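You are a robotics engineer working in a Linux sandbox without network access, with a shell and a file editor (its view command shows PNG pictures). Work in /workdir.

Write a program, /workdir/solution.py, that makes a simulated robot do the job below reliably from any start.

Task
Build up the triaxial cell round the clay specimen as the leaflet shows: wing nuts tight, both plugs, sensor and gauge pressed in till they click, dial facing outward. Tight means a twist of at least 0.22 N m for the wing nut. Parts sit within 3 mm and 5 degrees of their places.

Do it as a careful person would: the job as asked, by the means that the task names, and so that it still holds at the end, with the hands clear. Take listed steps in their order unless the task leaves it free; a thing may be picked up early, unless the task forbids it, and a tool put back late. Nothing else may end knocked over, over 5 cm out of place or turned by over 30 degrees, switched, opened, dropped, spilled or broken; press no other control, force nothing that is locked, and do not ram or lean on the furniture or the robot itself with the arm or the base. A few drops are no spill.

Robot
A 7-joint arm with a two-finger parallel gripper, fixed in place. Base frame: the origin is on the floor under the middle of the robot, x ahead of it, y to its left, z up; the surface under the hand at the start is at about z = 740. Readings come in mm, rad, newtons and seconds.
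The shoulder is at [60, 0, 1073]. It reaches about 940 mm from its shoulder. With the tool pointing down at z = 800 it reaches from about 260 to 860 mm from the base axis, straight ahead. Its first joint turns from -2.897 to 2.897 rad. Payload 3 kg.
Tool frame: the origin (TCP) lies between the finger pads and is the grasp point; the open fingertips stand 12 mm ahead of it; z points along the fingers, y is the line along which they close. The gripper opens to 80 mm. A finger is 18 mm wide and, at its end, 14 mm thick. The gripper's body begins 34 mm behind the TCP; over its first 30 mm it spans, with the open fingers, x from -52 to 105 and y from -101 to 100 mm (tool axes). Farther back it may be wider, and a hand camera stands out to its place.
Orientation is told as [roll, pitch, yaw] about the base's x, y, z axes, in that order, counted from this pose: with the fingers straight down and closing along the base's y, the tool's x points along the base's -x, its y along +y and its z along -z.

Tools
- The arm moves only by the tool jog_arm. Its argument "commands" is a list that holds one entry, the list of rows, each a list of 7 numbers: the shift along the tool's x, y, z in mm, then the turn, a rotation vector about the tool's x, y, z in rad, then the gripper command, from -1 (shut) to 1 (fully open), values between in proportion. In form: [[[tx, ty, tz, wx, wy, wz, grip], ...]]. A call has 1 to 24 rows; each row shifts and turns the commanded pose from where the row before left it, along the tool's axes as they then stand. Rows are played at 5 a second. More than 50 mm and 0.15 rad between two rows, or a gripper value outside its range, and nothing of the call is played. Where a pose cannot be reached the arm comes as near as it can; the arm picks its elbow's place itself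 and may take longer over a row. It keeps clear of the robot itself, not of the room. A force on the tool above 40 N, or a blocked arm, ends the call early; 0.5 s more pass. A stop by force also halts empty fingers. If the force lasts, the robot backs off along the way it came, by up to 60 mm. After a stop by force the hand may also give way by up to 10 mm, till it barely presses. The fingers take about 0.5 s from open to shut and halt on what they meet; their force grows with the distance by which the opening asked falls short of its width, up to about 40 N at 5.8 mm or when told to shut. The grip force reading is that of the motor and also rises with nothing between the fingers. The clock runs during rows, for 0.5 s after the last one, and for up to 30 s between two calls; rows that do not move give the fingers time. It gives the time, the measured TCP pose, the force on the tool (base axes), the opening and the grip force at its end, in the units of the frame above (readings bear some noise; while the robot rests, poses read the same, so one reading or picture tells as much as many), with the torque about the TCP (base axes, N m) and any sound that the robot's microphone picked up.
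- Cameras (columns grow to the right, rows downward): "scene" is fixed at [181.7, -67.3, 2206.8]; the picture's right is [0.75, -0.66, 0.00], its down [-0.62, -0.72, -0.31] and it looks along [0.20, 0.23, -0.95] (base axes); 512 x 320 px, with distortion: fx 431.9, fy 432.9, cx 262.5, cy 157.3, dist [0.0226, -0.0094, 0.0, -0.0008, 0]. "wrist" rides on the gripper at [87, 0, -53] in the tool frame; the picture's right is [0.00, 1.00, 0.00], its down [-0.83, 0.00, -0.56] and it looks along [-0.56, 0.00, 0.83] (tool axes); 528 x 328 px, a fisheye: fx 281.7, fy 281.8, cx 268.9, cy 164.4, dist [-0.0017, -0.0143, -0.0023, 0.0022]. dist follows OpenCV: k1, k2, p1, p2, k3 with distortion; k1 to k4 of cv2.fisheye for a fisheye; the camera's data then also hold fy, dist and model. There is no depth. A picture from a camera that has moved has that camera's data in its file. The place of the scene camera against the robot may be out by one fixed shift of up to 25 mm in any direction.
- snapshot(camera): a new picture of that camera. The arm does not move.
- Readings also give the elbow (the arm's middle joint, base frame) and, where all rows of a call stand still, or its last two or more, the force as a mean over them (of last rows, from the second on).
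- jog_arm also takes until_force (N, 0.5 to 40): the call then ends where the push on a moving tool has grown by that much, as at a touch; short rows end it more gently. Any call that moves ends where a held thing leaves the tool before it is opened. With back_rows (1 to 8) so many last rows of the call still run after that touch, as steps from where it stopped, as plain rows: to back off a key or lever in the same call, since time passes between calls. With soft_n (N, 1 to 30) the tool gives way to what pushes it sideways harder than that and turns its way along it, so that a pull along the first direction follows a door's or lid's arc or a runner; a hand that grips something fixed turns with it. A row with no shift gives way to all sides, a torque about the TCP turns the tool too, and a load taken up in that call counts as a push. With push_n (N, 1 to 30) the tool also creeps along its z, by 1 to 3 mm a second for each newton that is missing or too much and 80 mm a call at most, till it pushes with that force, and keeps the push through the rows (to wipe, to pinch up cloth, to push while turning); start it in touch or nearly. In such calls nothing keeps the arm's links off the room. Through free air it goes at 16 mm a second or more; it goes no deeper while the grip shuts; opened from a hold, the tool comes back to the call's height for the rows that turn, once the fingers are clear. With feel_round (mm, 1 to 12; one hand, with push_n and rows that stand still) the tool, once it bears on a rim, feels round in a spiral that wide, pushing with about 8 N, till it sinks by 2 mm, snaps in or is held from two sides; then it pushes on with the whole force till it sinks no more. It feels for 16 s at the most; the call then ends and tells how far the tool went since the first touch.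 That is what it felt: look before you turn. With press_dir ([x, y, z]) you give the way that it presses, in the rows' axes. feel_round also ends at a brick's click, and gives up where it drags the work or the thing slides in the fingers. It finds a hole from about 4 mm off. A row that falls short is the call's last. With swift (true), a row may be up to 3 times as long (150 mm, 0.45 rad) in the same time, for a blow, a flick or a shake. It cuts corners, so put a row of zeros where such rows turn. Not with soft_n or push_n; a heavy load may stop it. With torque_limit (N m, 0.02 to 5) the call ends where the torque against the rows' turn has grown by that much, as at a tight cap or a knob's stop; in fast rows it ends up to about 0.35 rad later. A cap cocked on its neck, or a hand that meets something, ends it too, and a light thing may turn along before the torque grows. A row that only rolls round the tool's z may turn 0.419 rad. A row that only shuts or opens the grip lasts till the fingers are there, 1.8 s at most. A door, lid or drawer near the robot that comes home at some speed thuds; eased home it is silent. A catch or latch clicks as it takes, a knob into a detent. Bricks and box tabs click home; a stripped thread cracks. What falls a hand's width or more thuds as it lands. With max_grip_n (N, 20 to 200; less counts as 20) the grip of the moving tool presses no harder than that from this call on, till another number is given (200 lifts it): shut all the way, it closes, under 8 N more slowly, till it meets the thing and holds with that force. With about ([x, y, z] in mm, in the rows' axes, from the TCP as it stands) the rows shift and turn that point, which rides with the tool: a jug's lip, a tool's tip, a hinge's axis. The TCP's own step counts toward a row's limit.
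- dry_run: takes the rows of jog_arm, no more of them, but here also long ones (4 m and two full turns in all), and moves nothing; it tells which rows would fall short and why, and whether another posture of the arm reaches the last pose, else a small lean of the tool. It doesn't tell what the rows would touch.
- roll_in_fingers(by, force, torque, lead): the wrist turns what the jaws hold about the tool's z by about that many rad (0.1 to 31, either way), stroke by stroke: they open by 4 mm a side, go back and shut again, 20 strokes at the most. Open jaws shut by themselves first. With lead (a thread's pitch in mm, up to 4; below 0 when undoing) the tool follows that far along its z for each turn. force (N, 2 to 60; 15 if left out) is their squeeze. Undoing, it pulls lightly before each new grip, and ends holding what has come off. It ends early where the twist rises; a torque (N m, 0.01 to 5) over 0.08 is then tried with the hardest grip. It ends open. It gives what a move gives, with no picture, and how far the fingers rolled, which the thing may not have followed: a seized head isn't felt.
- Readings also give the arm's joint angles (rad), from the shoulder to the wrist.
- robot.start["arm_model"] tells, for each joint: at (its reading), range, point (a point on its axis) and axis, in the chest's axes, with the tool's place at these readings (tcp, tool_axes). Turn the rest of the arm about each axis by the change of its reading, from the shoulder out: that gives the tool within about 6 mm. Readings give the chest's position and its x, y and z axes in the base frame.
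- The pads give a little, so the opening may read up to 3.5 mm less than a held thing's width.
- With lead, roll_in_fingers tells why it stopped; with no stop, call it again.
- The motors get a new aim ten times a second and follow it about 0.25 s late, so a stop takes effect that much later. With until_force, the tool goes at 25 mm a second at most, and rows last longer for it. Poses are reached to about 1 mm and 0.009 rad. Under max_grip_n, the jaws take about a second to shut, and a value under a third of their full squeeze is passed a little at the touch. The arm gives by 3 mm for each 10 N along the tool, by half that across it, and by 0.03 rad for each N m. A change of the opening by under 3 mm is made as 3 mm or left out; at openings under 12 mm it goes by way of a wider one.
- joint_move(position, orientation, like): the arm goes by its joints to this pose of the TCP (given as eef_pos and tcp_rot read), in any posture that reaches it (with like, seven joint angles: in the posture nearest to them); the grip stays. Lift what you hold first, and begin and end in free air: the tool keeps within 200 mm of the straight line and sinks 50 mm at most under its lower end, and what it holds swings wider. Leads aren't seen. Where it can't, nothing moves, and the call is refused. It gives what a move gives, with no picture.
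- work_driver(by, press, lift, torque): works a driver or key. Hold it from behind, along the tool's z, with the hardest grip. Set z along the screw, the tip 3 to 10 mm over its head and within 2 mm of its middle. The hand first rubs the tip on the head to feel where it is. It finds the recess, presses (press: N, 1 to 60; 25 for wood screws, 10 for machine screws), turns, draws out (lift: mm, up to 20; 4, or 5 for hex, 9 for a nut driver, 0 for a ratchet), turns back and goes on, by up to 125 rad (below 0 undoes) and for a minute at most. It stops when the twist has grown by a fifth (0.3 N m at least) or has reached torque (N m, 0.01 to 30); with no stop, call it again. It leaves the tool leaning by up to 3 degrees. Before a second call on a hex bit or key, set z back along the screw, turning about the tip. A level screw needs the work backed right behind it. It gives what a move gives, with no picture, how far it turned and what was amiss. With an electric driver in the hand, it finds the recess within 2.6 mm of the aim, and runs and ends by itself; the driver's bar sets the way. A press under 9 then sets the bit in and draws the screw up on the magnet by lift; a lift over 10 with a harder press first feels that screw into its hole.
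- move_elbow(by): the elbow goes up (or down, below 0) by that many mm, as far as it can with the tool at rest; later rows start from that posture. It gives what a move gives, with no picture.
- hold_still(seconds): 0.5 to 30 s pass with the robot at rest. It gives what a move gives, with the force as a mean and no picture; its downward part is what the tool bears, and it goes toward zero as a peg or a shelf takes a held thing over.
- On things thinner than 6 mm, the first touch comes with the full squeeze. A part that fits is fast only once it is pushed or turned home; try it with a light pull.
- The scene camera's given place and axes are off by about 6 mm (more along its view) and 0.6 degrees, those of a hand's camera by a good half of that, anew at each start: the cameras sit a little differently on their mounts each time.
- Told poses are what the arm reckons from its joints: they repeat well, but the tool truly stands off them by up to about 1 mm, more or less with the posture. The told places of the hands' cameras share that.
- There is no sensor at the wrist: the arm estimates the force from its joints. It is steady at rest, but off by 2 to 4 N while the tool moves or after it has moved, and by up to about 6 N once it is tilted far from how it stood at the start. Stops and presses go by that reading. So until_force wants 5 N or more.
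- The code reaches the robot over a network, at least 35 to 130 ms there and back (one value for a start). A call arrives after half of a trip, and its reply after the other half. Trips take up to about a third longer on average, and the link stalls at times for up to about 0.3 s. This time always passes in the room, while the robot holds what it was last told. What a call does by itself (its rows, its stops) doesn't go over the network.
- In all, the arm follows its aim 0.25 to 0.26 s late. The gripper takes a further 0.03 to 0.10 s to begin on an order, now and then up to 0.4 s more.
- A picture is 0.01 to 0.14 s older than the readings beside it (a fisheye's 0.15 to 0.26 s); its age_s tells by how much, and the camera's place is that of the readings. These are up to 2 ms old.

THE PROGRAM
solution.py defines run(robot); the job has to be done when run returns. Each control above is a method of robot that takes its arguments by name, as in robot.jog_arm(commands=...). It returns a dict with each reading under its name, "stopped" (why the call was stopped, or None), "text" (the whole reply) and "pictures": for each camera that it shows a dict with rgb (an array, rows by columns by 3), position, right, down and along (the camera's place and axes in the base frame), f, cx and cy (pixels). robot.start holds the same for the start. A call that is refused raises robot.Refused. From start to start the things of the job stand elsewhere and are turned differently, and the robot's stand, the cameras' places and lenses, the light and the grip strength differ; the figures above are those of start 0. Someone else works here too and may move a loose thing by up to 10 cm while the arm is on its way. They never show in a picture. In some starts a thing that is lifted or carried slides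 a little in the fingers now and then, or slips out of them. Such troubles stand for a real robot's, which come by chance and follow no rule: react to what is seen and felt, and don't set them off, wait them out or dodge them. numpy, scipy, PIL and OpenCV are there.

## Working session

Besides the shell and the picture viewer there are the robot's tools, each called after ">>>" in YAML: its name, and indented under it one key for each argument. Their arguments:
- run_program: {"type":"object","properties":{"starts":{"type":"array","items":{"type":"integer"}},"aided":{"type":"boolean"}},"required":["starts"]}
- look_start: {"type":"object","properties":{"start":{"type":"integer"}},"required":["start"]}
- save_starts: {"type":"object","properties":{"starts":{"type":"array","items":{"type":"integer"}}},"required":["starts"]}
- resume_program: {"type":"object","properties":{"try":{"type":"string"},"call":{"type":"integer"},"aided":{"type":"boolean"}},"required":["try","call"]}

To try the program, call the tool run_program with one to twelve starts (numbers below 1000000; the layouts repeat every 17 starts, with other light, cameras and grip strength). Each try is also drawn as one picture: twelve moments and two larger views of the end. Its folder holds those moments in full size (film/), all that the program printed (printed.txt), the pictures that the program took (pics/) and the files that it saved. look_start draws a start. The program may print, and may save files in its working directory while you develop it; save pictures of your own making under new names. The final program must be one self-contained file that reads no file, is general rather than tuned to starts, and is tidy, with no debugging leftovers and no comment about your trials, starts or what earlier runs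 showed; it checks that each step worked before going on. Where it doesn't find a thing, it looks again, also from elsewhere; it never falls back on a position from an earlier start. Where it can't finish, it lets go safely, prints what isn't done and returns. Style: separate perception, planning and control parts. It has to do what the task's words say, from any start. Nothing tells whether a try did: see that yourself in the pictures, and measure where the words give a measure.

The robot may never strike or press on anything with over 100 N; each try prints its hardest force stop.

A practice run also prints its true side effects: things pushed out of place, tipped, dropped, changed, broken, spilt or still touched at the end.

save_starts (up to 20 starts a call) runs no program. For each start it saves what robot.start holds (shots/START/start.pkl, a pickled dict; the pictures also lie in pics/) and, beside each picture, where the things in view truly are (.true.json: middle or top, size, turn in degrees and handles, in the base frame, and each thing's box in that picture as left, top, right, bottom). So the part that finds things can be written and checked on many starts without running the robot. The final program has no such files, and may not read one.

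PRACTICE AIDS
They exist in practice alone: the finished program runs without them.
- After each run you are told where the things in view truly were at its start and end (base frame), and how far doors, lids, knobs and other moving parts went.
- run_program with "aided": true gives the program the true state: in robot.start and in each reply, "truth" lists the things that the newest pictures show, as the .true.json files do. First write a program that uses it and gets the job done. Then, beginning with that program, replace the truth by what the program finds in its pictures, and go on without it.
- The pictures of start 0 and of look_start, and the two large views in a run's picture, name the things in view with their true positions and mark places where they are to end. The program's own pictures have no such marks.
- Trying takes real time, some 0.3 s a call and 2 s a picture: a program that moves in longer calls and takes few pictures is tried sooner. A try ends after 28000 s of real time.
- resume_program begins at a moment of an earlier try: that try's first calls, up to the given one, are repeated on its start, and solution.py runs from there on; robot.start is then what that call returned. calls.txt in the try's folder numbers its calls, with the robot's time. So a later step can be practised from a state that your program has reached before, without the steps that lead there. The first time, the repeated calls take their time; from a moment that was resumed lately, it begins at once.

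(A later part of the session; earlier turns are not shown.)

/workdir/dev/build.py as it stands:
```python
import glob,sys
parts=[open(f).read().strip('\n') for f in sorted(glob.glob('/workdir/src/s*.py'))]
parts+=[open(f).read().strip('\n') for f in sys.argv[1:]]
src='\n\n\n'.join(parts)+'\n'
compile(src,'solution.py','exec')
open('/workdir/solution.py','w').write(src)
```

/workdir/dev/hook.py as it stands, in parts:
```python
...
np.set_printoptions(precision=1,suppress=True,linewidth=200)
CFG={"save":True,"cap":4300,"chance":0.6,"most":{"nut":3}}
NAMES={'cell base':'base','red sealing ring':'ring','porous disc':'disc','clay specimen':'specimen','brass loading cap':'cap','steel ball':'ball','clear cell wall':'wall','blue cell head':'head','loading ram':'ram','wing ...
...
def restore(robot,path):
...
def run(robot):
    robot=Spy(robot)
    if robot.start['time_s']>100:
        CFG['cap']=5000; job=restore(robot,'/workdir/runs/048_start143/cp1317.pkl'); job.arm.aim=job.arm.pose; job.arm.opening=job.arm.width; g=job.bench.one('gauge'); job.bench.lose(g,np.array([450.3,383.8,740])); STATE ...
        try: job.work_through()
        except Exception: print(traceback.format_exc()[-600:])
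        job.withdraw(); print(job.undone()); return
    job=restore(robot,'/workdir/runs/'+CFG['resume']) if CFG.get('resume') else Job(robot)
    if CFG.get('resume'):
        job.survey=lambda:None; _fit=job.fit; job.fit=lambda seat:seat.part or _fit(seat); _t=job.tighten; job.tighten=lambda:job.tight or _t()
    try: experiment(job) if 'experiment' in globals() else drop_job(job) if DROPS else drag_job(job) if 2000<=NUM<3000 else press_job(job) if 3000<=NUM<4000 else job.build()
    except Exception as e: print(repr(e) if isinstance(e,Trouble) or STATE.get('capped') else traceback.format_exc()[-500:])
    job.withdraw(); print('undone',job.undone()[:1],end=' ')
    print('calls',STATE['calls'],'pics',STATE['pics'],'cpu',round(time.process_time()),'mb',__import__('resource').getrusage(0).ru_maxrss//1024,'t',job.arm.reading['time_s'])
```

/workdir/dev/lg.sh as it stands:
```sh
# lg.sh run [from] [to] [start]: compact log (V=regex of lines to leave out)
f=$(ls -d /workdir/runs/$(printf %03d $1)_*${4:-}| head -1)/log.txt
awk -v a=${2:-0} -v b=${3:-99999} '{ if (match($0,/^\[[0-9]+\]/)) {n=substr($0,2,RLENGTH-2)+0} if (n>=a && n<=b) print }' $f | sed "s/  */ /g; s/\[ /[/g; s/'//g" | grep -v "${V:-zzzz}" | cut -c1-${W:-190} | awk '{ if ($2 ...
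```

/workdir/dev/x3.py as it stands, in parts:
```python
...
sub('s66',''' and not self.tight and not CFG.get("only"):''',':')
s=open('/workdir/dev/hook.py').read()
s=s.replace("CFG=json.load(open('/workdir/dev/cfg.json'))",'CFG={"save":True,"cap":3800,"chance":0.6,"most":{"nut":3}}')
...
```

View /workdir/runs/052_start177/film.png

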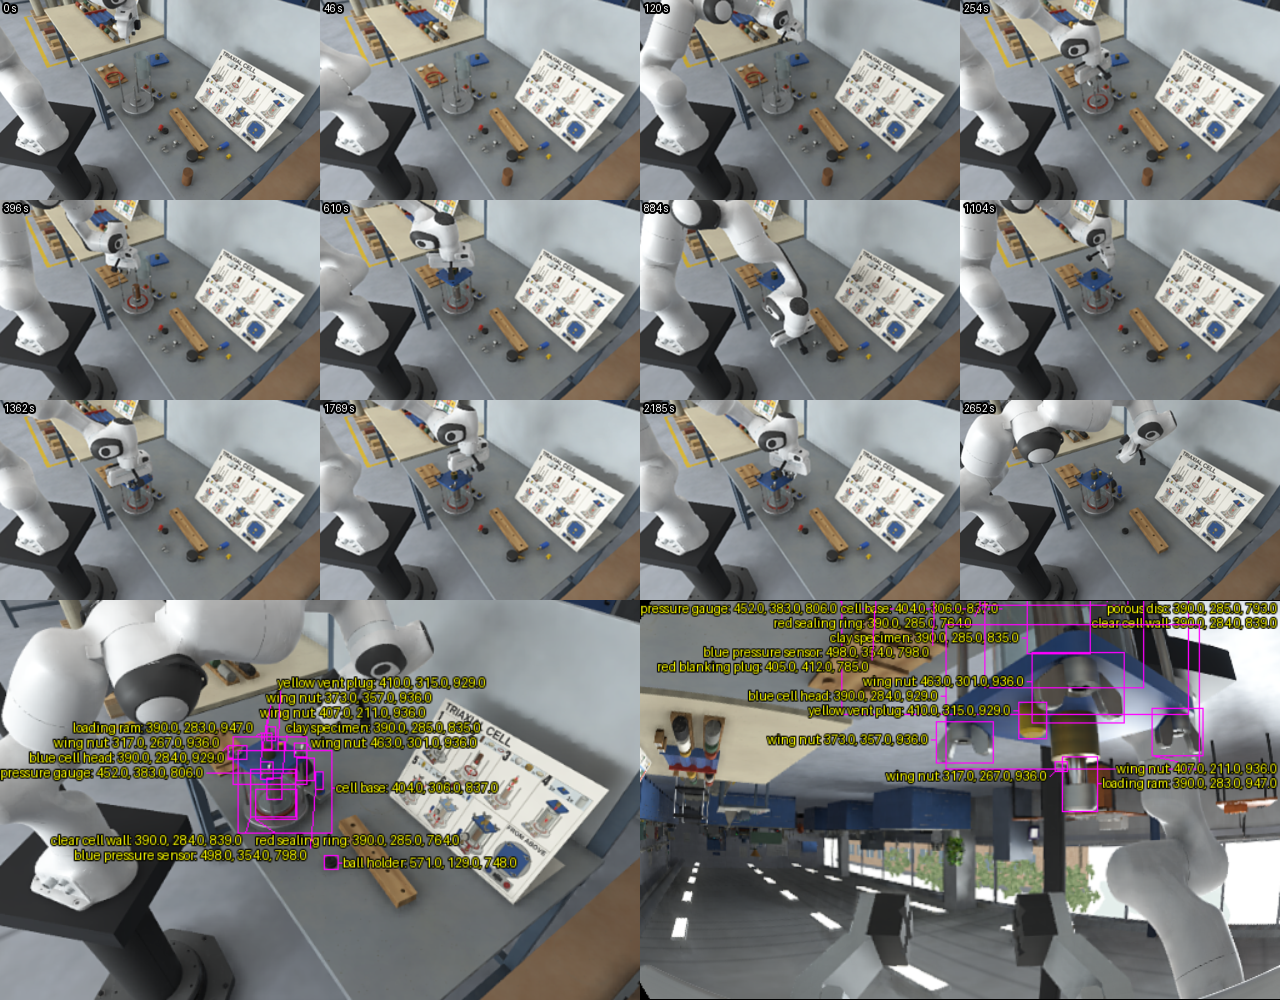

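View /workdir/runs/052_start178/film.png

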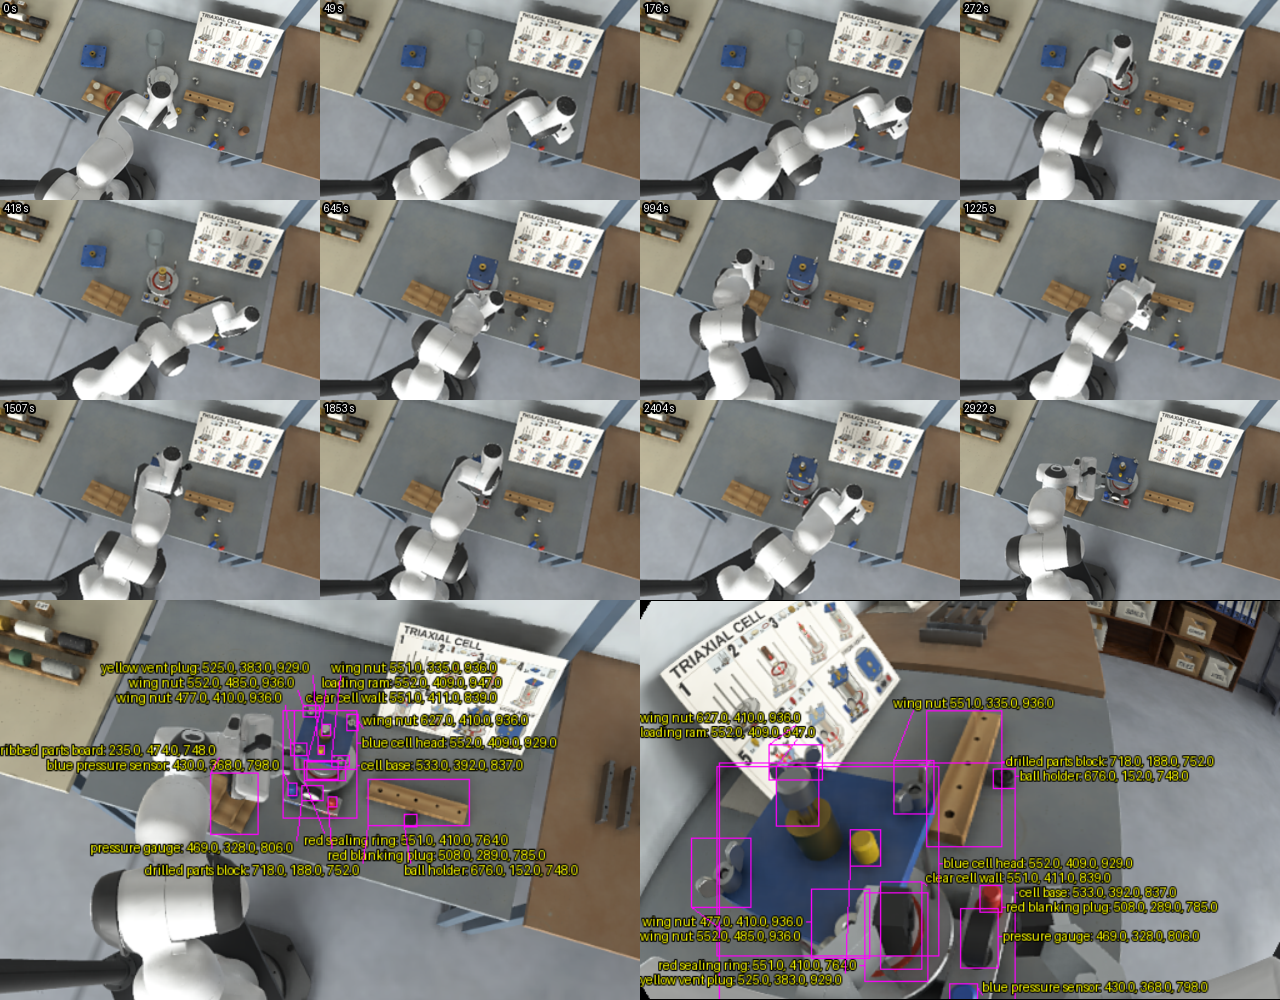

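View /workdir/runs/052_start179/film.png

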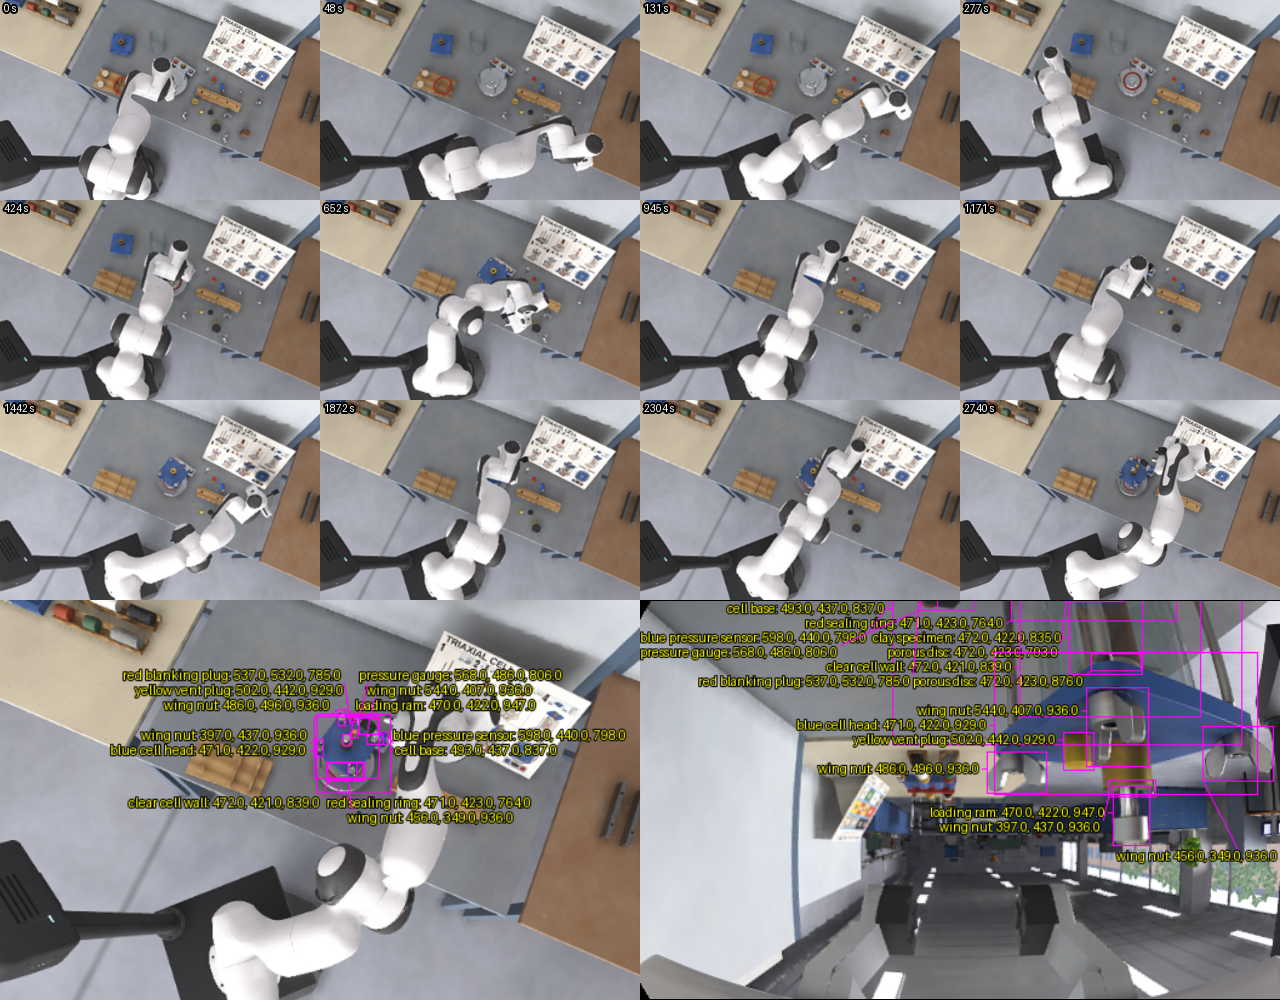

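View /workdir/runs/052_start180/film.png

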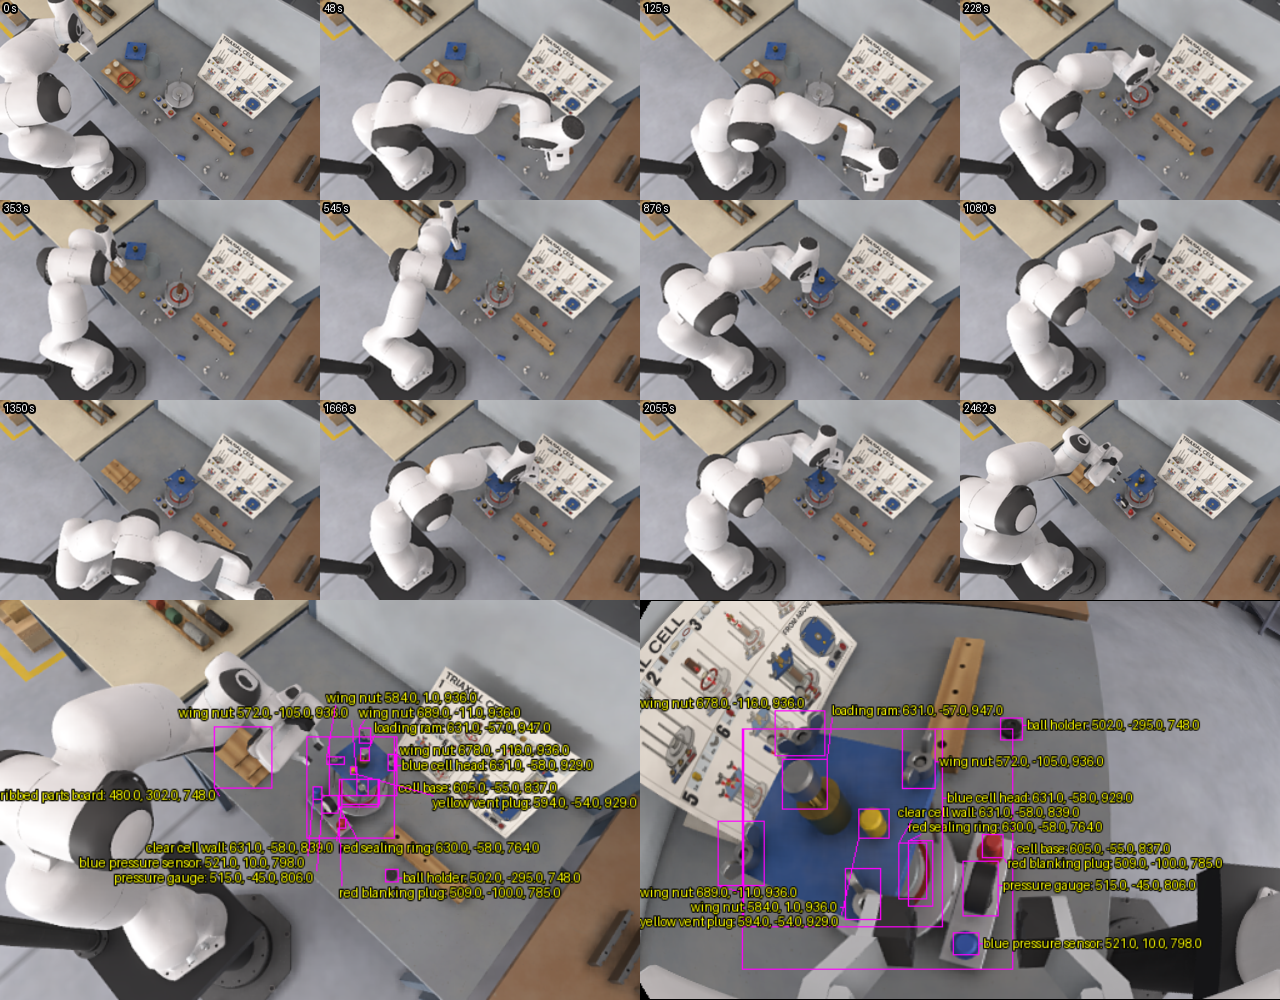

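```bash
cd /workdir && cp solution.py final_051.py && cp -r src src_051 && rm -rf runs/03[5-9]_* runs/04* && du -sh /workdir && cat src/s64_fitter.py
```

```text
918M	/workdir
# ============================================================================
# Control, 3: taking a part and putting it somewhere
# ============================================================================

PITCH, PLAY, TORQUE = 1.25, 0.8, 0.45
ROUND_THE_HUB, OFF_THE_WINGS, PAST_THE_WINGS = 24.0, 34.0, 58.0
LASH, RUN_UP, STANDS_FAST = 0.79, 0.2, 0.05
GIVE = 0.15
PROBES = np.vstack([np.zeros(3), circle(6), 1.9 * circle(12)])


class Fitter(Scout):
    """Carries out transfers. Each end of one is looked at first, and each step is checked by feel."""

    def rise(self):
        """Goes straight up to the travelling height."""
        self.arm.follow([raised(self.arm.aim, self.space().cruise_lack([self.arm.aim], self.carried())[0])], pace=20)

    def lower(self, tool, beyond=0.0, force=5.0):
        """Goes straight down to the pose, or a little beyond it, till something is met. Gives the height left."""
        left = self.arm.aim[2, 3] - tool[2, 3]
        if left < 25 or not self.arm.feel(raised(tool, 14), 8.0, 5.0):
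            self.arm.feel(raised(tool, -beyond), force, 2.0)
        return self.arm.pose[2, 3] - tool[2, 3]

    def come_down(self, tool, beyond=0.0, force=5.0):
        """Lowers the hand. A touch that comes too early is put to the test again, for the force reading can mislead."""
        left = self.lower(tool, beyond, force)
        return self.lower(tool, beyond, force) if left > 2.5 else left

    def line_up(self, tool, height):
        """Stands the hand so high over the pose. It comes there from above, so that small corrections are not lost."""
        if self.arm.aim[2, 3] - tool[2, 3] < height + 4:
            self.arm.move(raised(self.arm.aim, tool[2, 3] + height + 4 - self.arm.aim[2, 3]))
        self.arm.move(raised(tool, self.arm.aim[2, 3] - tool[2, 3] - 2), raised(tool, height), pace=25)

    def clear_height(self, tool, least):
        """How high over the pose the hand and its load are clear of everything near them."""
        return max(least, self.space().lack([tool], np.vstack([HAND_POINTS, self.carried()]), 7)[0] + 8)

    def pat(self, tool, opening, force=5.0):
        """Touches down on the pose with empty fingers. Gives how much higher than thought the touch is."""
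        self.hover(tool)
        self.arm.set_fingers(opening)
        self.line_up(tool, self.clear_height(tool, 18))
        height = self.come_down(tool, 5 + force / 2.5, force)
        self.rise()
        return height

    def feel_height(self, point, force=5.0):
        return self.pat(easiest(self.space(), touching(point), 0), 0, force)

    def shove(self, start, end):
        """Sets the shut fingers down at the start, and pushes whatever lies before them to the end."""
        self.hover(start)
        self.arm.set_fingers(0)
        self.line_up(start, self.clear_height(start, 18))
        if self.come_down(start) < 2.5:
            self.arm.feel(end, 10.0, 4.0)
            self.arm.follow([between(self.arm.aim, start, 0.1)])

    def sight(self, part, hold, expected):
        """Stands the hand over the part, if close looks show it where it is expected. Tells whether they do."""
        planned = expected @ hold.pose
        self.arm.set_fingers(80)
        self.hover(planned)
        for nearer in (0, 4):
            picture = self.look()
            if not nearer and Outline(picture, part).share < 0.3:
                picture = [picture, *self.look_at([part.middle])][-1]
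                self.hover(planned)
            if not self.bench.watch(part, picture):
                raise Missing(f"the {part.kind} is not where it was")
            part.pose = respun(part, expected)
            tool = part.pose @ hold.pose
            distance, angle = gap(planned, tool)
            if distance > 4 or angle > 0.12:
                return False
            self.line_up(tool, self.clear_height(tool, 30) - nearer)
        part.views = []
        return True

    def reach_round(self, part, hold, opening):
        self.arm.set_fingers(opening)
        if self.come_down(part.pose @ hold.pose) > 2.5:
            raise Trouble(f"something is in the way of the fingers at the {part.kind}")
        if self.arm.reading["stopped"]:
            self.arm.follow([raised(self.arm.aim, 1.2)])

    def pick(self, part, transfer):
        """Takes the part and lifts it. Tells whether it was there to be taken."""
        arm, hold = self.arm, transfer.hold
        if not self.sight(part, hold, transfer.start):
            return False
        self.reach_round(part, hold, transfer.start_opening)
        if not hold.takes(arm.set_fingers(HELD_FROM_INSIDE.get(part.kind, 0.0), GENTLE.get(part.kind, 200.0))):
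            arm.set_fingers(transfer.start_opening)
            raise Missing(f"the fingers did not get the {part.kind}")
        self.arm.load, self.grasp = part, centred(inverse(part.pose) @ arm.pose, hold.pose)
        self.rise()
        return True

    def look_at_load(self):
        """Takes a picture, and corrects the grasp where the part has moved between the pads."""
        picture = self.look()
        if not 4 < self.arm.width < 68:
            raise Slipped("the part slipped out of the fingers")
        self.grasp = inverse(fit_load(picture, self.arm.load.pose @ self.grasp).pose) @ picture.tool
        return picture

    def place(self, stand, pose, opening):
        """Brings the held part to a stand, in this pose, and lets go of it there."""
        part, change, pictures = self.arm.load, LEVEL, []
        self.hover(pose @ self.grasp)
        hosts = self.bench.marks(stand.host) if stand.host else []
        for nearer, marks in ((0, hosts), (4, hosts[:1])):
            pictures.append(self.look_at_load())
            if mark := self.bench.best_shown(marks, pictures[-1]):
                before = stand.host.pose
                if not self.bench.confirm(mark, pictures):
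                    raise Trouble(f"the {mark.kind} is not where it was")
                change = stand.host.pose @ inverse(before) @ change
            tool = change @ pose @ self.grasp
            self.line_up(tool, self.clear_height(tool, 20) - nearer)
        with contextlib.suppress(Slipped):
            getattr(self, "put_" + stand.way)(tool)
        part.pose = change @ (pose if stand.way == "screw" else respun(Thing(part.kind, stand.pose), pose))
        part.racked, part.shunned = stand.host is not None and stand.host.kind == "rack", []
        self.let_go(opening)

    def put_back(self, opening):
        """Returns the held part to where it was taken from, or else lays it on a free place, where it may topple."""
        part = self.arm.load
        shunned, rack = part.shunned, self.bench.one("rack") if part.racked else None
        try:
            self.rise()
            self.place(Stand(part.pose, [LEVEL], "slide" if rack else "lay", rack), part.pose, opening)
        except Slipped:
            raise
        except Trouble:
            spots = Planner(self.space(), self.bench, part).free_spots(1)
            if not spots:
                raise
            pose = frame(spots[0][0] - np.r_[part.middle[:2], part.bottom]) @ part.pose
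            self.rise()
            self.place(Stand(pose, [LEVEL], "lay"), pose, opening)
        part.shunned = shunned

    def let_go(self, opening):
        inside = self.arm.load.kind in HELD_FROM_INSIDE
        self.arm.load = None
        self.arm.set_fingers(opening if inside else max(opening, self.arm.width + 5))
        self.rise()

    def put_lay(self, tool):
        self.lower(tool, 5)

    def put_set(self, tool):
        if not -3.5 < self.come_down(tool, 5) < 6:
            raise Trouble(f"the {self.arm.load.kind} does not come to rest at its height")
        if self.arm.load.kind == "ring":
            self.arm.follow([raised(self.arm.aim, 1.2)])

    def put_drop(self, tool):
        if self.come_down(tool) > 3:
            raise Trouble(f"something is in the way of the {self.arm.load.kind}")

    def probe(self, tool, rim, step, force):
        """Touches down on the pose, and then round it, till the part sinks under the rim, but no deeper than it may."""
        left = 0.0
        for offset in step * PROBES:
            trial = shift(*offset) @ tool
            if offset.any():
                self.line_up(trial, left + 1.5)
            left = self.lower(trial, 6, force)
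            if left >= rim and self.give_way():
                left = self.lower(raised(self.arm.aim, tool[2, 3] - self.arm.aim[2, 3]), 6, force)
            if left < -4.5:
                break
            if left < rim or self.arm.load.kind == "nut" and self.caught():
                return
        raise Trouble(f"the {self.arm.load.kind} does not go in")

    def give_way(self):
        """Where the mouth of a hole pushes the held part sideways, the hand follows. Tells whether it had to."""
        push = np.r_[self.arm.reading["force"][:2], 0]
        if np.linalg.norm(push) < 11:
            return False
        self.arm.follow([frame(GIVE * push) @ self.arm.aim])
        return True

    def caught(self):
        """Whether the held part resists a light pull."""
        return self.arm.feel(raised(self.arm.aim, 5), 7.0, 2.0)

    def put_slide(self, tool):
        """Lowers the part into or over its host."""
        kind = self.arm.load.kind
        self.probe(tool, 5.0 if kind in RACKED else 3.5, 1.3, 6.0 if kind in RACKED else 12.0)

    def put_press(self, tool):
        """Finds the socket, and pushes harder and harder till the part is heard to go home.

        A gauge that stays silent may have swivelled between the pads and stand beside its socket, so it is taken anew.
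        """
        self.arm.heard = ""
        self.probe(tool, 0.5 * RACKED[self.arm.load.kind][1] + 1, 1.0, 10.0)
        for force in (16.0, 26.0, 34.0):
            if not self.arm.clicked:
                met = self.arm.feel(raised(self.arm.aim, tool[2, 3] - self.arm.aim[2, 3] - 14), force, 1.5)
                if not (met or self.arm.clicked or self.arm.reading["force"][2] > 10):
                    raise Trouble(f"the {self.arm.load.kind} is not in its socket")
        if not self.arm.clicked and self.arm.load.kind == "gauge" and not self.arm.load.shunned:
            raise Trouble("the gauge does not click home")

    def put_screw(self, tool):
        """Feels the height of the rod's end beside the nut's bore, and then finds where the thread takes the nut."""
        beside = tool @ shift(y=6)
        self.line_up(beside, 6)
        rim = self.lower(beside, 5)
        self.line_up(tool, rim + 1.5)
        self.probe(tool, rim - 1.0, 1.3, 5.0)

    def sight_nut(self, nut):
        """Stands the hand over a nut on its rod, square to its wings."""
        for _ in range(5):
            if self.sight(nut, *Planner(self.space(nut), self.bench, nut).upright_hold()):
                return
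        raise Trouble("the fingers cannot get at a nut")

    def at_level(self, height):
        """The tool's present pose, but with the fingertips at this height."""
        return raised(self.arm.aim, height + TIP_AHEAD - self.arm.aim[2, 3])

    @contextlib.contextmanager
    def round_the_hub(self, nut):
        """From over a nut, the fingers go down beside its hub and round to its wings. They end square to it again."""
        self.arm.set_fingers(ROUND_THE_HUB)
        if self.come_down(self.at_level(self.bench.one("head").pose[2, 3] + HEAD_TOP + 4)) > 2.5:
            raise Trouble("the fingers do not get round a nut")
        self.arm.roll(LASH - RUN_UP, ROUND_THE_HUB, torque_limit=1.5 * TORQUE)
        yield
        self.arm.roll(-LASH, OFF_THE_WINGS)
        nut.pose = frame(nut.pose[:3, 3]) @ turn_z(heading(self.arm.pose[:3, 0]))

    def push_round(self, angle, pace, torque):
        """One stroke on a nut's wings, by this angle at most, or till it takes this torque. Gives how far it went."""
        end = self.kinematics.high[6] - 1.0
        if self.arm.joints[6] > end - min(angle, 1.0):
            self.arm.roll(-math.pi - RUN_UP, PAST_THE_WINGS)
        else:
            self.arm.roll(-RUN_UP, OFF_THE_WINGS)
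        stroke = min(angle + RUN_UP, end - self.arm.joints[6])
        return self.arm.roll(stroke, ROUND_THE_HUB, pace, torque_limit=torque) - RUN_UP

    def run_down(self, nut):
        """Runs a nut down till it is nearly home, which the fingers feel on its hub. Tells whether it is."""
        self.sight_nut(nut)
        for _ in range(5):
            self.arm.set_fingers(12)
            nut.pose = raised(nut.pose, self.lower(self.at_level(nut.pose[2, 3] + HUB_TOP), 10))
            self.arm.follow([raised(self.arm.aim, 2.0)])
            play = nut.pose[2, 3] - self.bench.one("head").pose[2, 3] - HEAD_TOP
            if play < -1.5:
                raise Missing("the fingers feel no nut on the rod")
            if not PLAY + 0.5 < play < 10.5:
                break
            with self.round_the_hub(nut):
                left = 2 * math.pi * (play - PLAY) / PITCH
                while left > 0.01:
                    left -= self.push_round(left, 0.41, 1.5 * TORQUE)
                    if self.arm.reading["stopped"]:
                        break
            self.arm.move(self.at_level(nut.pose[2, 3] + HUB_TOP + 3))
        self.rise()
        return play <= PLAY + 0.5

    def tighten_nut(self, nut):
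        """Turns a nut on slowly, till it has twice withstood the torque without giving. Gives how far it went."""
        self.sight_nut(nut)
        strokes, stands = [], 0
        with self.round_the_hub(nut):
            while stands < 2 and len(strokes) < 45:
                strokes.append(self.push_round(0.6, 0.035, TORQUE))
                stands = stands + self.arm.twisted if strokes[-1] < STANDS_FAST else 0
        self.rise()
        if stands < 2:
            raise Trouble("a nut does not get tight")
        return sum(strokes)


def centred(measured, meant):
    """The grasp as measured, but for what the closing fingers set right: they draw the part to their middle."""
    error = inverse(meant) @ measured
    return meant @ frame(error[:3, 3] * (1, 0, 1)) @ turn(turn_vector(error) * (0, 1, 0))
```

```bash
cd /workdir && python3 - <<'E'
s=open('dev/hook.py').read()
a=s.index("    if robot.start['time_s']>100:"); b=s.index("    job=restore(robot,'/workdir/runs/'+CFG['resume'])")
s=s[:a]+s[b:]
s=s.replace('"cap":4300','"cap":3500')
open('dev/hook.py','w').write(s)
E
python3 dev/build.py dev/hook.py && python3 -c "import ast;ast.parse(open('solution.py').read())"
```

```text
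(no output)
```

>>> run_program:
  starts: [173,181,182,183]
  aided: true

```text
start 173: the program ran to its end; ended at 2851 s after 2212 calls; force stops 0; side effects: none; picture: runs/053_start173/film.png
truly, at the start (base frame, mm): cell base middle [523.0, 482.0, 837.0], turned -44.0 degrees; red sealing ring middle [300.0, 516.0, 759.0], turned -32.0 degrees; porous disc middle [171.0, 555.0, 760.0], turned -32.0 degrees; clay specimen middle [862.0, 227.0, 778.0], turned -120.0 degrees; porous disc middle [210.0, 616.0, 760.0], turned -32.0 degrees; brass loading cap middle [804.0, 275.0, 750.0], turned -85.0 degrees; steel ball middle [568.0, 82.0, 747.0], turned -145.0 degrees; clear cell wall middle [425.0, 668.0, 812.0], turned 14.0 degrees; blue cell head middle [246.0, 832.0, 763.0], turned -106.0 degrees; loading ram middle [391.0, 388.0, 778.0], turned -5.0 degrees; wing nut middle [426.0, 332.0, 749.0], turned -93.0 degrees; wing nut middle [524.0, 183.0, 749.0], turned 29.0 degrees; wing nut middle [742.0, 72.0, 749.0], turned -49.0 degrees; wing nut middle [513.0, 271.0, 749.0], turned -130.0 degrees; yellow vent plug middle [695.0, 19.0, 748.0], turned 137.0 degrees; blue pressure sensor middle [619.0, 117.0, 751.0], turned -132.0 degrees
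truly, at the end (base frame, mm): cell base middle [523.0, 482.0, 837.0], turned -44.0 degrees; red sealing ring middle [542.0, 502.0, 765.0], turned -62.0 degrees; porous disc middle [266.0, 565.0, 751.0], turned -45.0 degrees; clay specimen middle [862.0, 227.0, 778.0], turned -120.0 degrees; porous disc middle [255.0, 691.0, 743.0], turned -32.0 degrees; brass loading cap middle [804.0, 275.0, 750.0], turned -85.0 degrees; steel ball middle [568.0, 82.0, 747.0], turned -145.0 degrees; clear cell wall middle [391.0, 676.0, 812.0], turned 16.0 degrees; blue cell head middle [246.0, 832.0, 763.0], turned -106.0 degrees; loading ram middle [391.0, 388.0, 778.0], turned -5.0 degrees; wing nut middle [426.0, 332.0, 749.0], turned -93.0 degrees; wing nut middle [524.0, 183.0, 749.0], turned 29.0 degrees; wing nut middle [742.0, 72.0, 749.0], turned -49.0 degrees; wing nut middle [513.0, 271.0, 749.0], turned -130.0 degrees; yellow vent plug middle [695.0, 19.0, 748.0], turned 137.0 degrees; blue pressure sensor middle [619.0, 117.0, 751.0], turned -132.0 degrees
188 ipped out of the fingers; 1177 disc could not be fitted; 2210 disc could not be fitted; Trouble('the lower disc could not be fitted')
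undone ['lower disc'] calls 2212 pics 339 cpu 252 mb 337 t 2850.7

start 181: the program ran to its end; ended at 2800 s after 1580 calls; force stops 0; side effects: none; picture: runs/053_start181/film.png
truly, at the start (base frame, mm): cell base middle [490.0, -96.0, 837.0], turned -105.0 degrees; red sealing ring middle [406.0, 135.0, 759.0], turned -79.0 degrees; porous disc middle [345.0, 255.0, 760.0], turned -79.0 degrees; clay specimen middle [315.0, -107.0, 778.0], turned 101.0 degrees; porous disc middle [416.0, 269.0, 760.0], turned -79.0 degrees; brass loading cap middle [343.0, -351.0, 750.0], turned -69.0 degrees; clear cell wall middle [571.0, 111.0, 812.0], turned -36.0 degrees; blue cell head middle [639.0, 314.0, 763.0], turned -7.0 degrees; loading ram middle [418.0, -288.0, 778.0], turned -5.0 degrees; wing nut middle [550.0, -374.0, 749.0], turned -122.0 degrees; wing nut middle [605.0, -321.0, 749.0], turned -94.0 degrees; wing nut middle [340.0, -427.0, 749.0], turned 80.0 degrees; wing nut middle [595.0, -567.0, 749.0], turned -154.0 degrees; yellow vent plug middle [446.0, -478.0, 748.0], turned 81.0 degrees; blue pressure sensor middle [401.0, -567.0, 751.0], turned -109.0 degrees; pressure gauge middle [352.0, -386.0, 754.0], turned 65.0 degrees
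truly, at the end (base frame, mm): cell base middle [491.0, -96.0, 837.0], turned -106.0 degrees; red sealing ring middle [515.0, -102.0, 764.0], turned 146.0 degrees; clear cell wall middle [515.0, -102.0, 839.0], turned -69.0 degrees; blue cell head middle [516.0, -103.0, 929.0], turned -106.0 degrees; loading ram middle [516.0, -103.0, 947.0], turned 170.0 degrees; wing nut middle [479.0, -37.0, 936.0], turned 93.0 degrees; wing nut middle [581.0, -66.0, 936.0], turned 33.0 degrees; wing nut middle [450.0, -139.0, 936.0], turned -49.0 degrees; wing nut middle [552.0, -168.0, 936.0], turned -33.0 degrees; yellow vent plug middle [480.0, -93.0, 929.0], turned -132.0 degrees; blue pressure sensor middle [419.0, -18.0, 798.0], turned 90.0 degrees; pressure gauge middle [404.0, -71.0, 806.0], turned -106.0 degrees; red blanking plug middle [389.0, -124.0, 785.0], turned -120.0 degrees; ribbed parts board middle [395.0, 189.0, 748.0], turned -79.0 degrees; ball holder middle [402.0, -345.0, 748.0], turned -90.0 degrees
593 gers did not get the nut; 865 f the fingers at the nut; W nut undone [] calls 1580 pics 190 cpu 472 mb 341 t 2799.6

start 182: the program ran to its end; ended at 3522 s after 2084 calls; force stops 1, the hardest at 40 N; side effects: none; picture: runs/053_start182/film.png
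truly, at the start (base frame, mm): cell base middle [546.0, -153.0, 837.0], turned 2.0 degrees; red sealing ring middle [348.0, 52.0, 759.0], turned -97.0 degrees; porous disc middle [327.0, 186.0, 760.0], turned -97.0 degrees; clay specimen middle [377.0, -515.0, 778.0], turned 60.0 degrees; porous disc middle [399.0, 177.0, 760.0], turned -97.0 degrees; brass loading cap middle [464.0, -675.0, 750.0], turned 131.0 degrees; steel ball middle [407.0, -676.0, 747.0], turned 98.0 degrees; clear cell wall middle [506.0, 41.0, 812.0], turned -3.0 degrees; blue cell head middle [610.0, 200.0, 763.0], turned -66.0 degrees; loading ram middle [326.0, -650.0, 778.0], turned 50.0 degrees; wing nut middle [315.0, -147.0, 749.0], turned 101.0 degrees; wing nut middle [358.0, -254.0, 749.0], turned 109.0 degrees; wing nut middle [569.0, -374.0, 749.0], turned -87.0 degrees; wing nut middle [319.0, -347.0, 749.0], turned 153.0 degrees; yellow vent plug middle [401.0, -354.0, 748.0], turned -76.0 degrees; blue pressure sensor middle [430.0, -598.0, 751.0], turned -81.0 degrees
truly, at the end (base frame, mm): cell base middle [546.0, -153.0, 837.0], turned 2.0 degrees; blue cell head middle [545.0, -127.0, 929.0], turned 1.0 degrees; loading ram middle [545.0, -127.0, 947.0], turned -143.0 degrees; wing nut middle [597.0, -73.0, 936.0], turned -106.0 degrees; wing nut middle [600.0, -178.0, 936.0], turned -59.0 degrees; yellow vent plug middle [546.0, -164.0, 929.0], turned -86.0 degrees; blue pressure sensor middle [430.0, -598.0, 751.0], turned -81.0 degrees; pressure gauge middle [286.0, -479.0, 751.0], turned 55.0 degrees; red blanking plug middle [490.0, -591.0, 771.0], turned -163.0 degrees; drilled parts block middle [490.0, -476.0, 752.0], turned -90.0 degrees; ball holder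 middle [402.0, -445.0, 748.0], turned -90.0 degrees; leaflet middle [757.0, -532.0, 873.0], turned -75.0 degrees; grooved end plate middle [660.0, -960.0, 760.0], turned 90.0 degrees
333 ipped out of the fingers; W cap 741 the arm did not arrive; 1124 ipped out of the fingers; 1311 ipped out of the fingers; 1513 ipped out of the fingers; KeyError('time cap')
undone ['red plug'] calls 2084 pics 323 cpu 655 mb 359 t 3521.5

start 183: the program ran to its end; ended at 2213 s after 1300 calls; force stops 0; side effects: none; picture: runs/053_start183/film.png
truly, at the start (base frame, mm): cell base middle [396.0, 402.0, 837.0], turned -46.0 degrees; red sealing ring middle [159.0, 434.0, 759.0], turned -36.0 degrees; porous disc middle [32.0, 480.0, 760.0], turned -36.0 degrees; clay specimen middle [645.0, 231.0, 778.0], turned -134.0 degrees; porous disc middle [74.0, 538.0, 760.0], turned -36.0 degrees; brass loading cap middle [214.0, 289.0, 750.0], turned -118.0 degrees; steel ball middle [327.0, 154.0, 747.0], turned 178.0 degrees; clear cell wall middle [272.0, 554.0, 812.0], turned -87.0 degrees; blue cell head middle [175.0, 784.0, 763.0], turned -82.0 degrees; loading ram middle [486.0, 299.0, 778.0], turned -24.0 degrees; wing nut middle [609.0, 279.0, 749.0], turned -92.0 degrees; wing nut middle [453.0, 90.0, 749.0], turned -3.0 degrees; wing nut middle [527.0, 107.0, 749.0], turned -14.0 degrees; wing nut middle [609.0, -49.0, 749.0], turned -88.0 degrees; yellow vent plug middle [361.0, 119.0, 748.0], turned -42.0 degrees; blue pressure sensor middle [563.0, 36.0, 751.0], turned 164.0 degrees
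truly, at the end (base frame, mm): cell base middle [396.0, 402.0, 837.0], turned -46.0 degrees; red sealing ring middle [414.0, 420.0, 764.0], turned -98.0 degrees; clear cell wall middle [414.0, 420.0, 839.0], turned -86.0 degrees; blue cell head middle [415.0, 420.0, 929.0], turned -47.0 degrees; loading ram middle [415.0, 419.0, 947.0], turned 3.0 degrees; wing nut middle [340.0, 421.0, 936.0], turned -18.0 degrees; wing nut middle [490.0, 418.0, 936.0], turned 176.0 degrees; wing nut middle [413.0, 345.0, 936.0], turned -64.0 degrees; wing nut middle [417.0, 494.0, 936.0], turned -113.0 degrees; yellow vent plug middle [388.0, 394.0, 929.0], turned -87.0 degrees; blue pressure sensor middle [293.0, 379.0, 798.0], turned 147.0 degrees; pressure gauge middle [331.0, 340.0, 806.0], turned -47.0 degrees; red blanking plug middle [369.0, 300.0, 785.0], turned -48.0 degrees; ribbed parts board middle [114.0, 466.0, 748.0], turned -36.0 degrees; ball holder middle [493.0, 146.0, 748.0], turned -45.0 degrees; drilled parts block middle [576.0, 187.0, 752.0], turned -45.0 degrees
undone [] calls 1300 pics 151 cpu 236 mb 337 t 2213.4
```

```bash
cd /workdir && cp final_051.py solution.py && V="confirm\|in hand\|CHECKPOINT\|roll\|torque_limit\|ELBOW\|TIGHT" N=110 W=170 bash dev/lg.sh 53 450 1500 173
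```

```text
 | L-0.3 [0.1-0.4]
[453] picked True 65.1 | L0.1 [0.70.6]
[465] aside True
[465] ASIDE wall
[465] PICK wall [390. 675. 812.5] cost 14 tilt 0 0 -> set None w 66.3 True 50.9 | L-0.4 [0.3-0.3]
[481] picked True 65.1 | L0.0 [0.60.5]
[493] aside True
[493] ASIDE wall
[493] PICK wall [390. 675. 812.5] cost 14 tilt 0 0 -> set None w 66.3 True 50.9 | L0.3 [0.1-0.4]
[509] picked True 65.1 | L0.3 [0.70.3]
[521] aside True
[521] ASIDE wall
[521] PICK wall [390. 675. 812.5] cost 14 tilt 0 0 -> set None w 66.3 True 50.9 | L-0.1 [-0.20.3]
[537] picked True 65.1 | L0.0 [0.80.4]
[549] aside True
[549] ASIDE wall
[549] PICK wall [390. 675. 812.5] cost 14 tilt 0 0 -> set None w 66.3 True 50.9 | L-0.0 [-0.20.6]
[564] picked True 65.1 | L-0.1 [0.60.2]
[576] aside True
[576] ASIDE wall
[576] PICK wall [390. 675. 812.5] cost 14 tilt 0 0 -> set None w 66.3 True 50.9 | L0.3 [-0.1-0.2]
[591] picked True 65.1 | L-0.2 [-0.20.1]
[603] aside True
[603] ASIDE wall
[603] PICK wall [390. 675. 812.5] cost 14 tilt 0 0 -> set None w 66.3 True 50.9 | L0.1 [0.-0.5]
[618] picked True 65.1 | L0.4 [0.20.5]
[630] aside True
[630] ASIDE wall
[630] PICK wall [390. 675. 812.5] cost 14 tilt 0 0 -> set None w 66.3 True 50.9 | L-0.3 [0.1-0.4]
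[646] picked True 65.1 | L0.0 [0.50.7]
[658] aside True
[658] ASIDE wall
[658] PICK wall [390. 675. 812.5] cost 14 tilt 0 0 -> set None w 66.3 True 50.9 | L-0.4 [0.1-0.
[673] picked True 65.1 | L0.0 [0.40.3]
[685] aside True
[685] ASIDE wall
[685] PICK wall [390. 675. 812.5] cost 14 tilt 0 0 -> set None w 66.3 True 50.9 | L-0.2 [0.1-0.4]
[700] picked True 65.1 | L0.5 [1.10.
[712] aside True
[712] ASIDE wall
[712] PICK wall [390. 675. 812.5] cost 14 tilt 0 0 -> set None w 66.3 True 50.9 | L-0.6 [-0.30.4]
[728] picked True 65.1 | L0.0 [0.80.
[740] aside True
[740] ASIDE wall
[740] PICK wall [390. 675. 812.5] cost 14 tilt 0 0 -> set None w 66.3 True 50.9 | L-0.5 [0.0.2]
[756] picked True 65.1 | L0.3 [-0.1-0.2]
[768] aside True
[768] ASIDE wall
[768] PICK wall [390. 675. 812.5] cost 14 tilt 0 0 -> set None w 66.3 True 50.9 | L-0.2 [0.10.2]
[783] picked True 65.1 | L0.0 [0.40.5]
[794] aside True
[794] ASIDE wall
[794] PICK wall [390. 675. 812.5] cost 14 tilt 0 0 -> set None w 66.3 True 50.9 | L-0.1 [0.1-0.1]
[809] picked True 65.1 | L0.0 [0.10.3]
[821] aside True
[821] ASIDE wall
[821] PICK wall [390. 675. 812.5] cost 14 tilt 0 0 -> set None w 66.3 True 50.9 | L0.5 [0.2-0.3]
[836] picked True 65.1 | L0.1 [0.3-0.
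[848] aside True
[848] ASIDE wall
[848] PICK wall [390. 675. 812.5] cost 14 tilt 0 0 -> set None w 66.3 True 50.9 | L-0.5 [-0.4-0.
[863] picked True 65.1 | L0.0 [0.40.2]
[875] aside True
[875] ASIDE wall
[875] PICK wall [390. 675. 812.5] cost 14 tilt 0 0 -> set None w 66.3 True 50.9 | L0.4 [0.20.2]
[890] picked True 65.1 | L0.3 [-0.20.1]
[902] aside True
[902] ASIDE wall
[902] PICK wall [390. 675. 812.5] cost 14 tilt 0 0 -> set None w 66.3 True 50.9 | L0.5 [0.3-0.2]
[917] picked True 65.1 | L0.0 [-0.-0.2]
[929] aside True
[929] ASIDE wall
[929] PICK wall [390. 675. 812.5] cost 14 tilt 0 0 -> set None w 66.3 True 50.9 | L0.2 [0.10.1]
[944] picked True 65.1 | L0.0 [0.30.2]
[956] aside True
[956] ASIDE wall
[956] PICK wall [390. 675. 812.5] cost 14 tilt 0 0 -> set None w 66.3 True 50.9 | L0.2 [0.3-0.5]
[972] picked True 65.1 | L0.3 [0.10.2]
[984] aside True
[984] ASIDE wall
[984] PICK wall [390. 675. 812.5] cost 14 tilt 0 0 -> set None w 66.3 True 50.9 | L-0.0 [0.1-0.2]
[1000] picked True 65.1 | L-0.1 [0.40.6]
[1012] aside True
[1012] ASIDE wall
[1012] PICK wall [390. 675. 812.5] cost 14 tilt 0 0 -> set None w 66.3 True 50.9 | L0.4 [0.20.4]
[1027] picked True 65.1 | L-0.1 [0.40.3]
[1039] aside True
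[1039] ASIDE wall
[1039] PICK wall [390. 675. 812.5] cost 14 tilt 0 0 -> set None w 66.3 True 50.9 | L0.2 [0.1-0.
[1055] picked True 65.1 | L0.0 [0.50.1]
[1067] aside True
[1067] ASIDE wall
[1067] PICK wall [390. 675. 812.5] cost 14 tilt 0 0 -> set None w 66.3 True 50.9 | L-0.6 [-0.30.1]
[1083] picked True 65.1 | L0.2 [0.70.5]
[1095] aside True
[1095] ASIDE wall
[1095] PICK wall [390. 675. 812.5] cost 14 tilt 0 0 -> set None w 66.3 True 50.9 | L0.1 [0.1-0.1]
[1111] picked True 65.3 | L0.1 [0.30.3]
[1123] aside True
[1123] ASIDE wall
[1123] PICK wall [390. 675. 812.5] cost 14 tilt 0 0 -> set None w 66.3 True 50.9 | L-0.1 [0.5-0.5]
[1139] picked True 65.3 | L0.1 [0.50.1]
[1151] aside True
[1151] ASIDE wall
[1151] PICK wall [390. 675. 812.5] cost 14 tilt 0 0 -> set None w 66.3 True 50.9 | L-0.1 [0.0.]
[1166] picked True 65.3 | L-0.2 [0.40.2]
[1177] aside True
[1177] TROUBLE fit the lower disc could not be fitted
[1177] WITHDRAW
[1179] LOOK ROUND [703.4 102.3 836.2]
```

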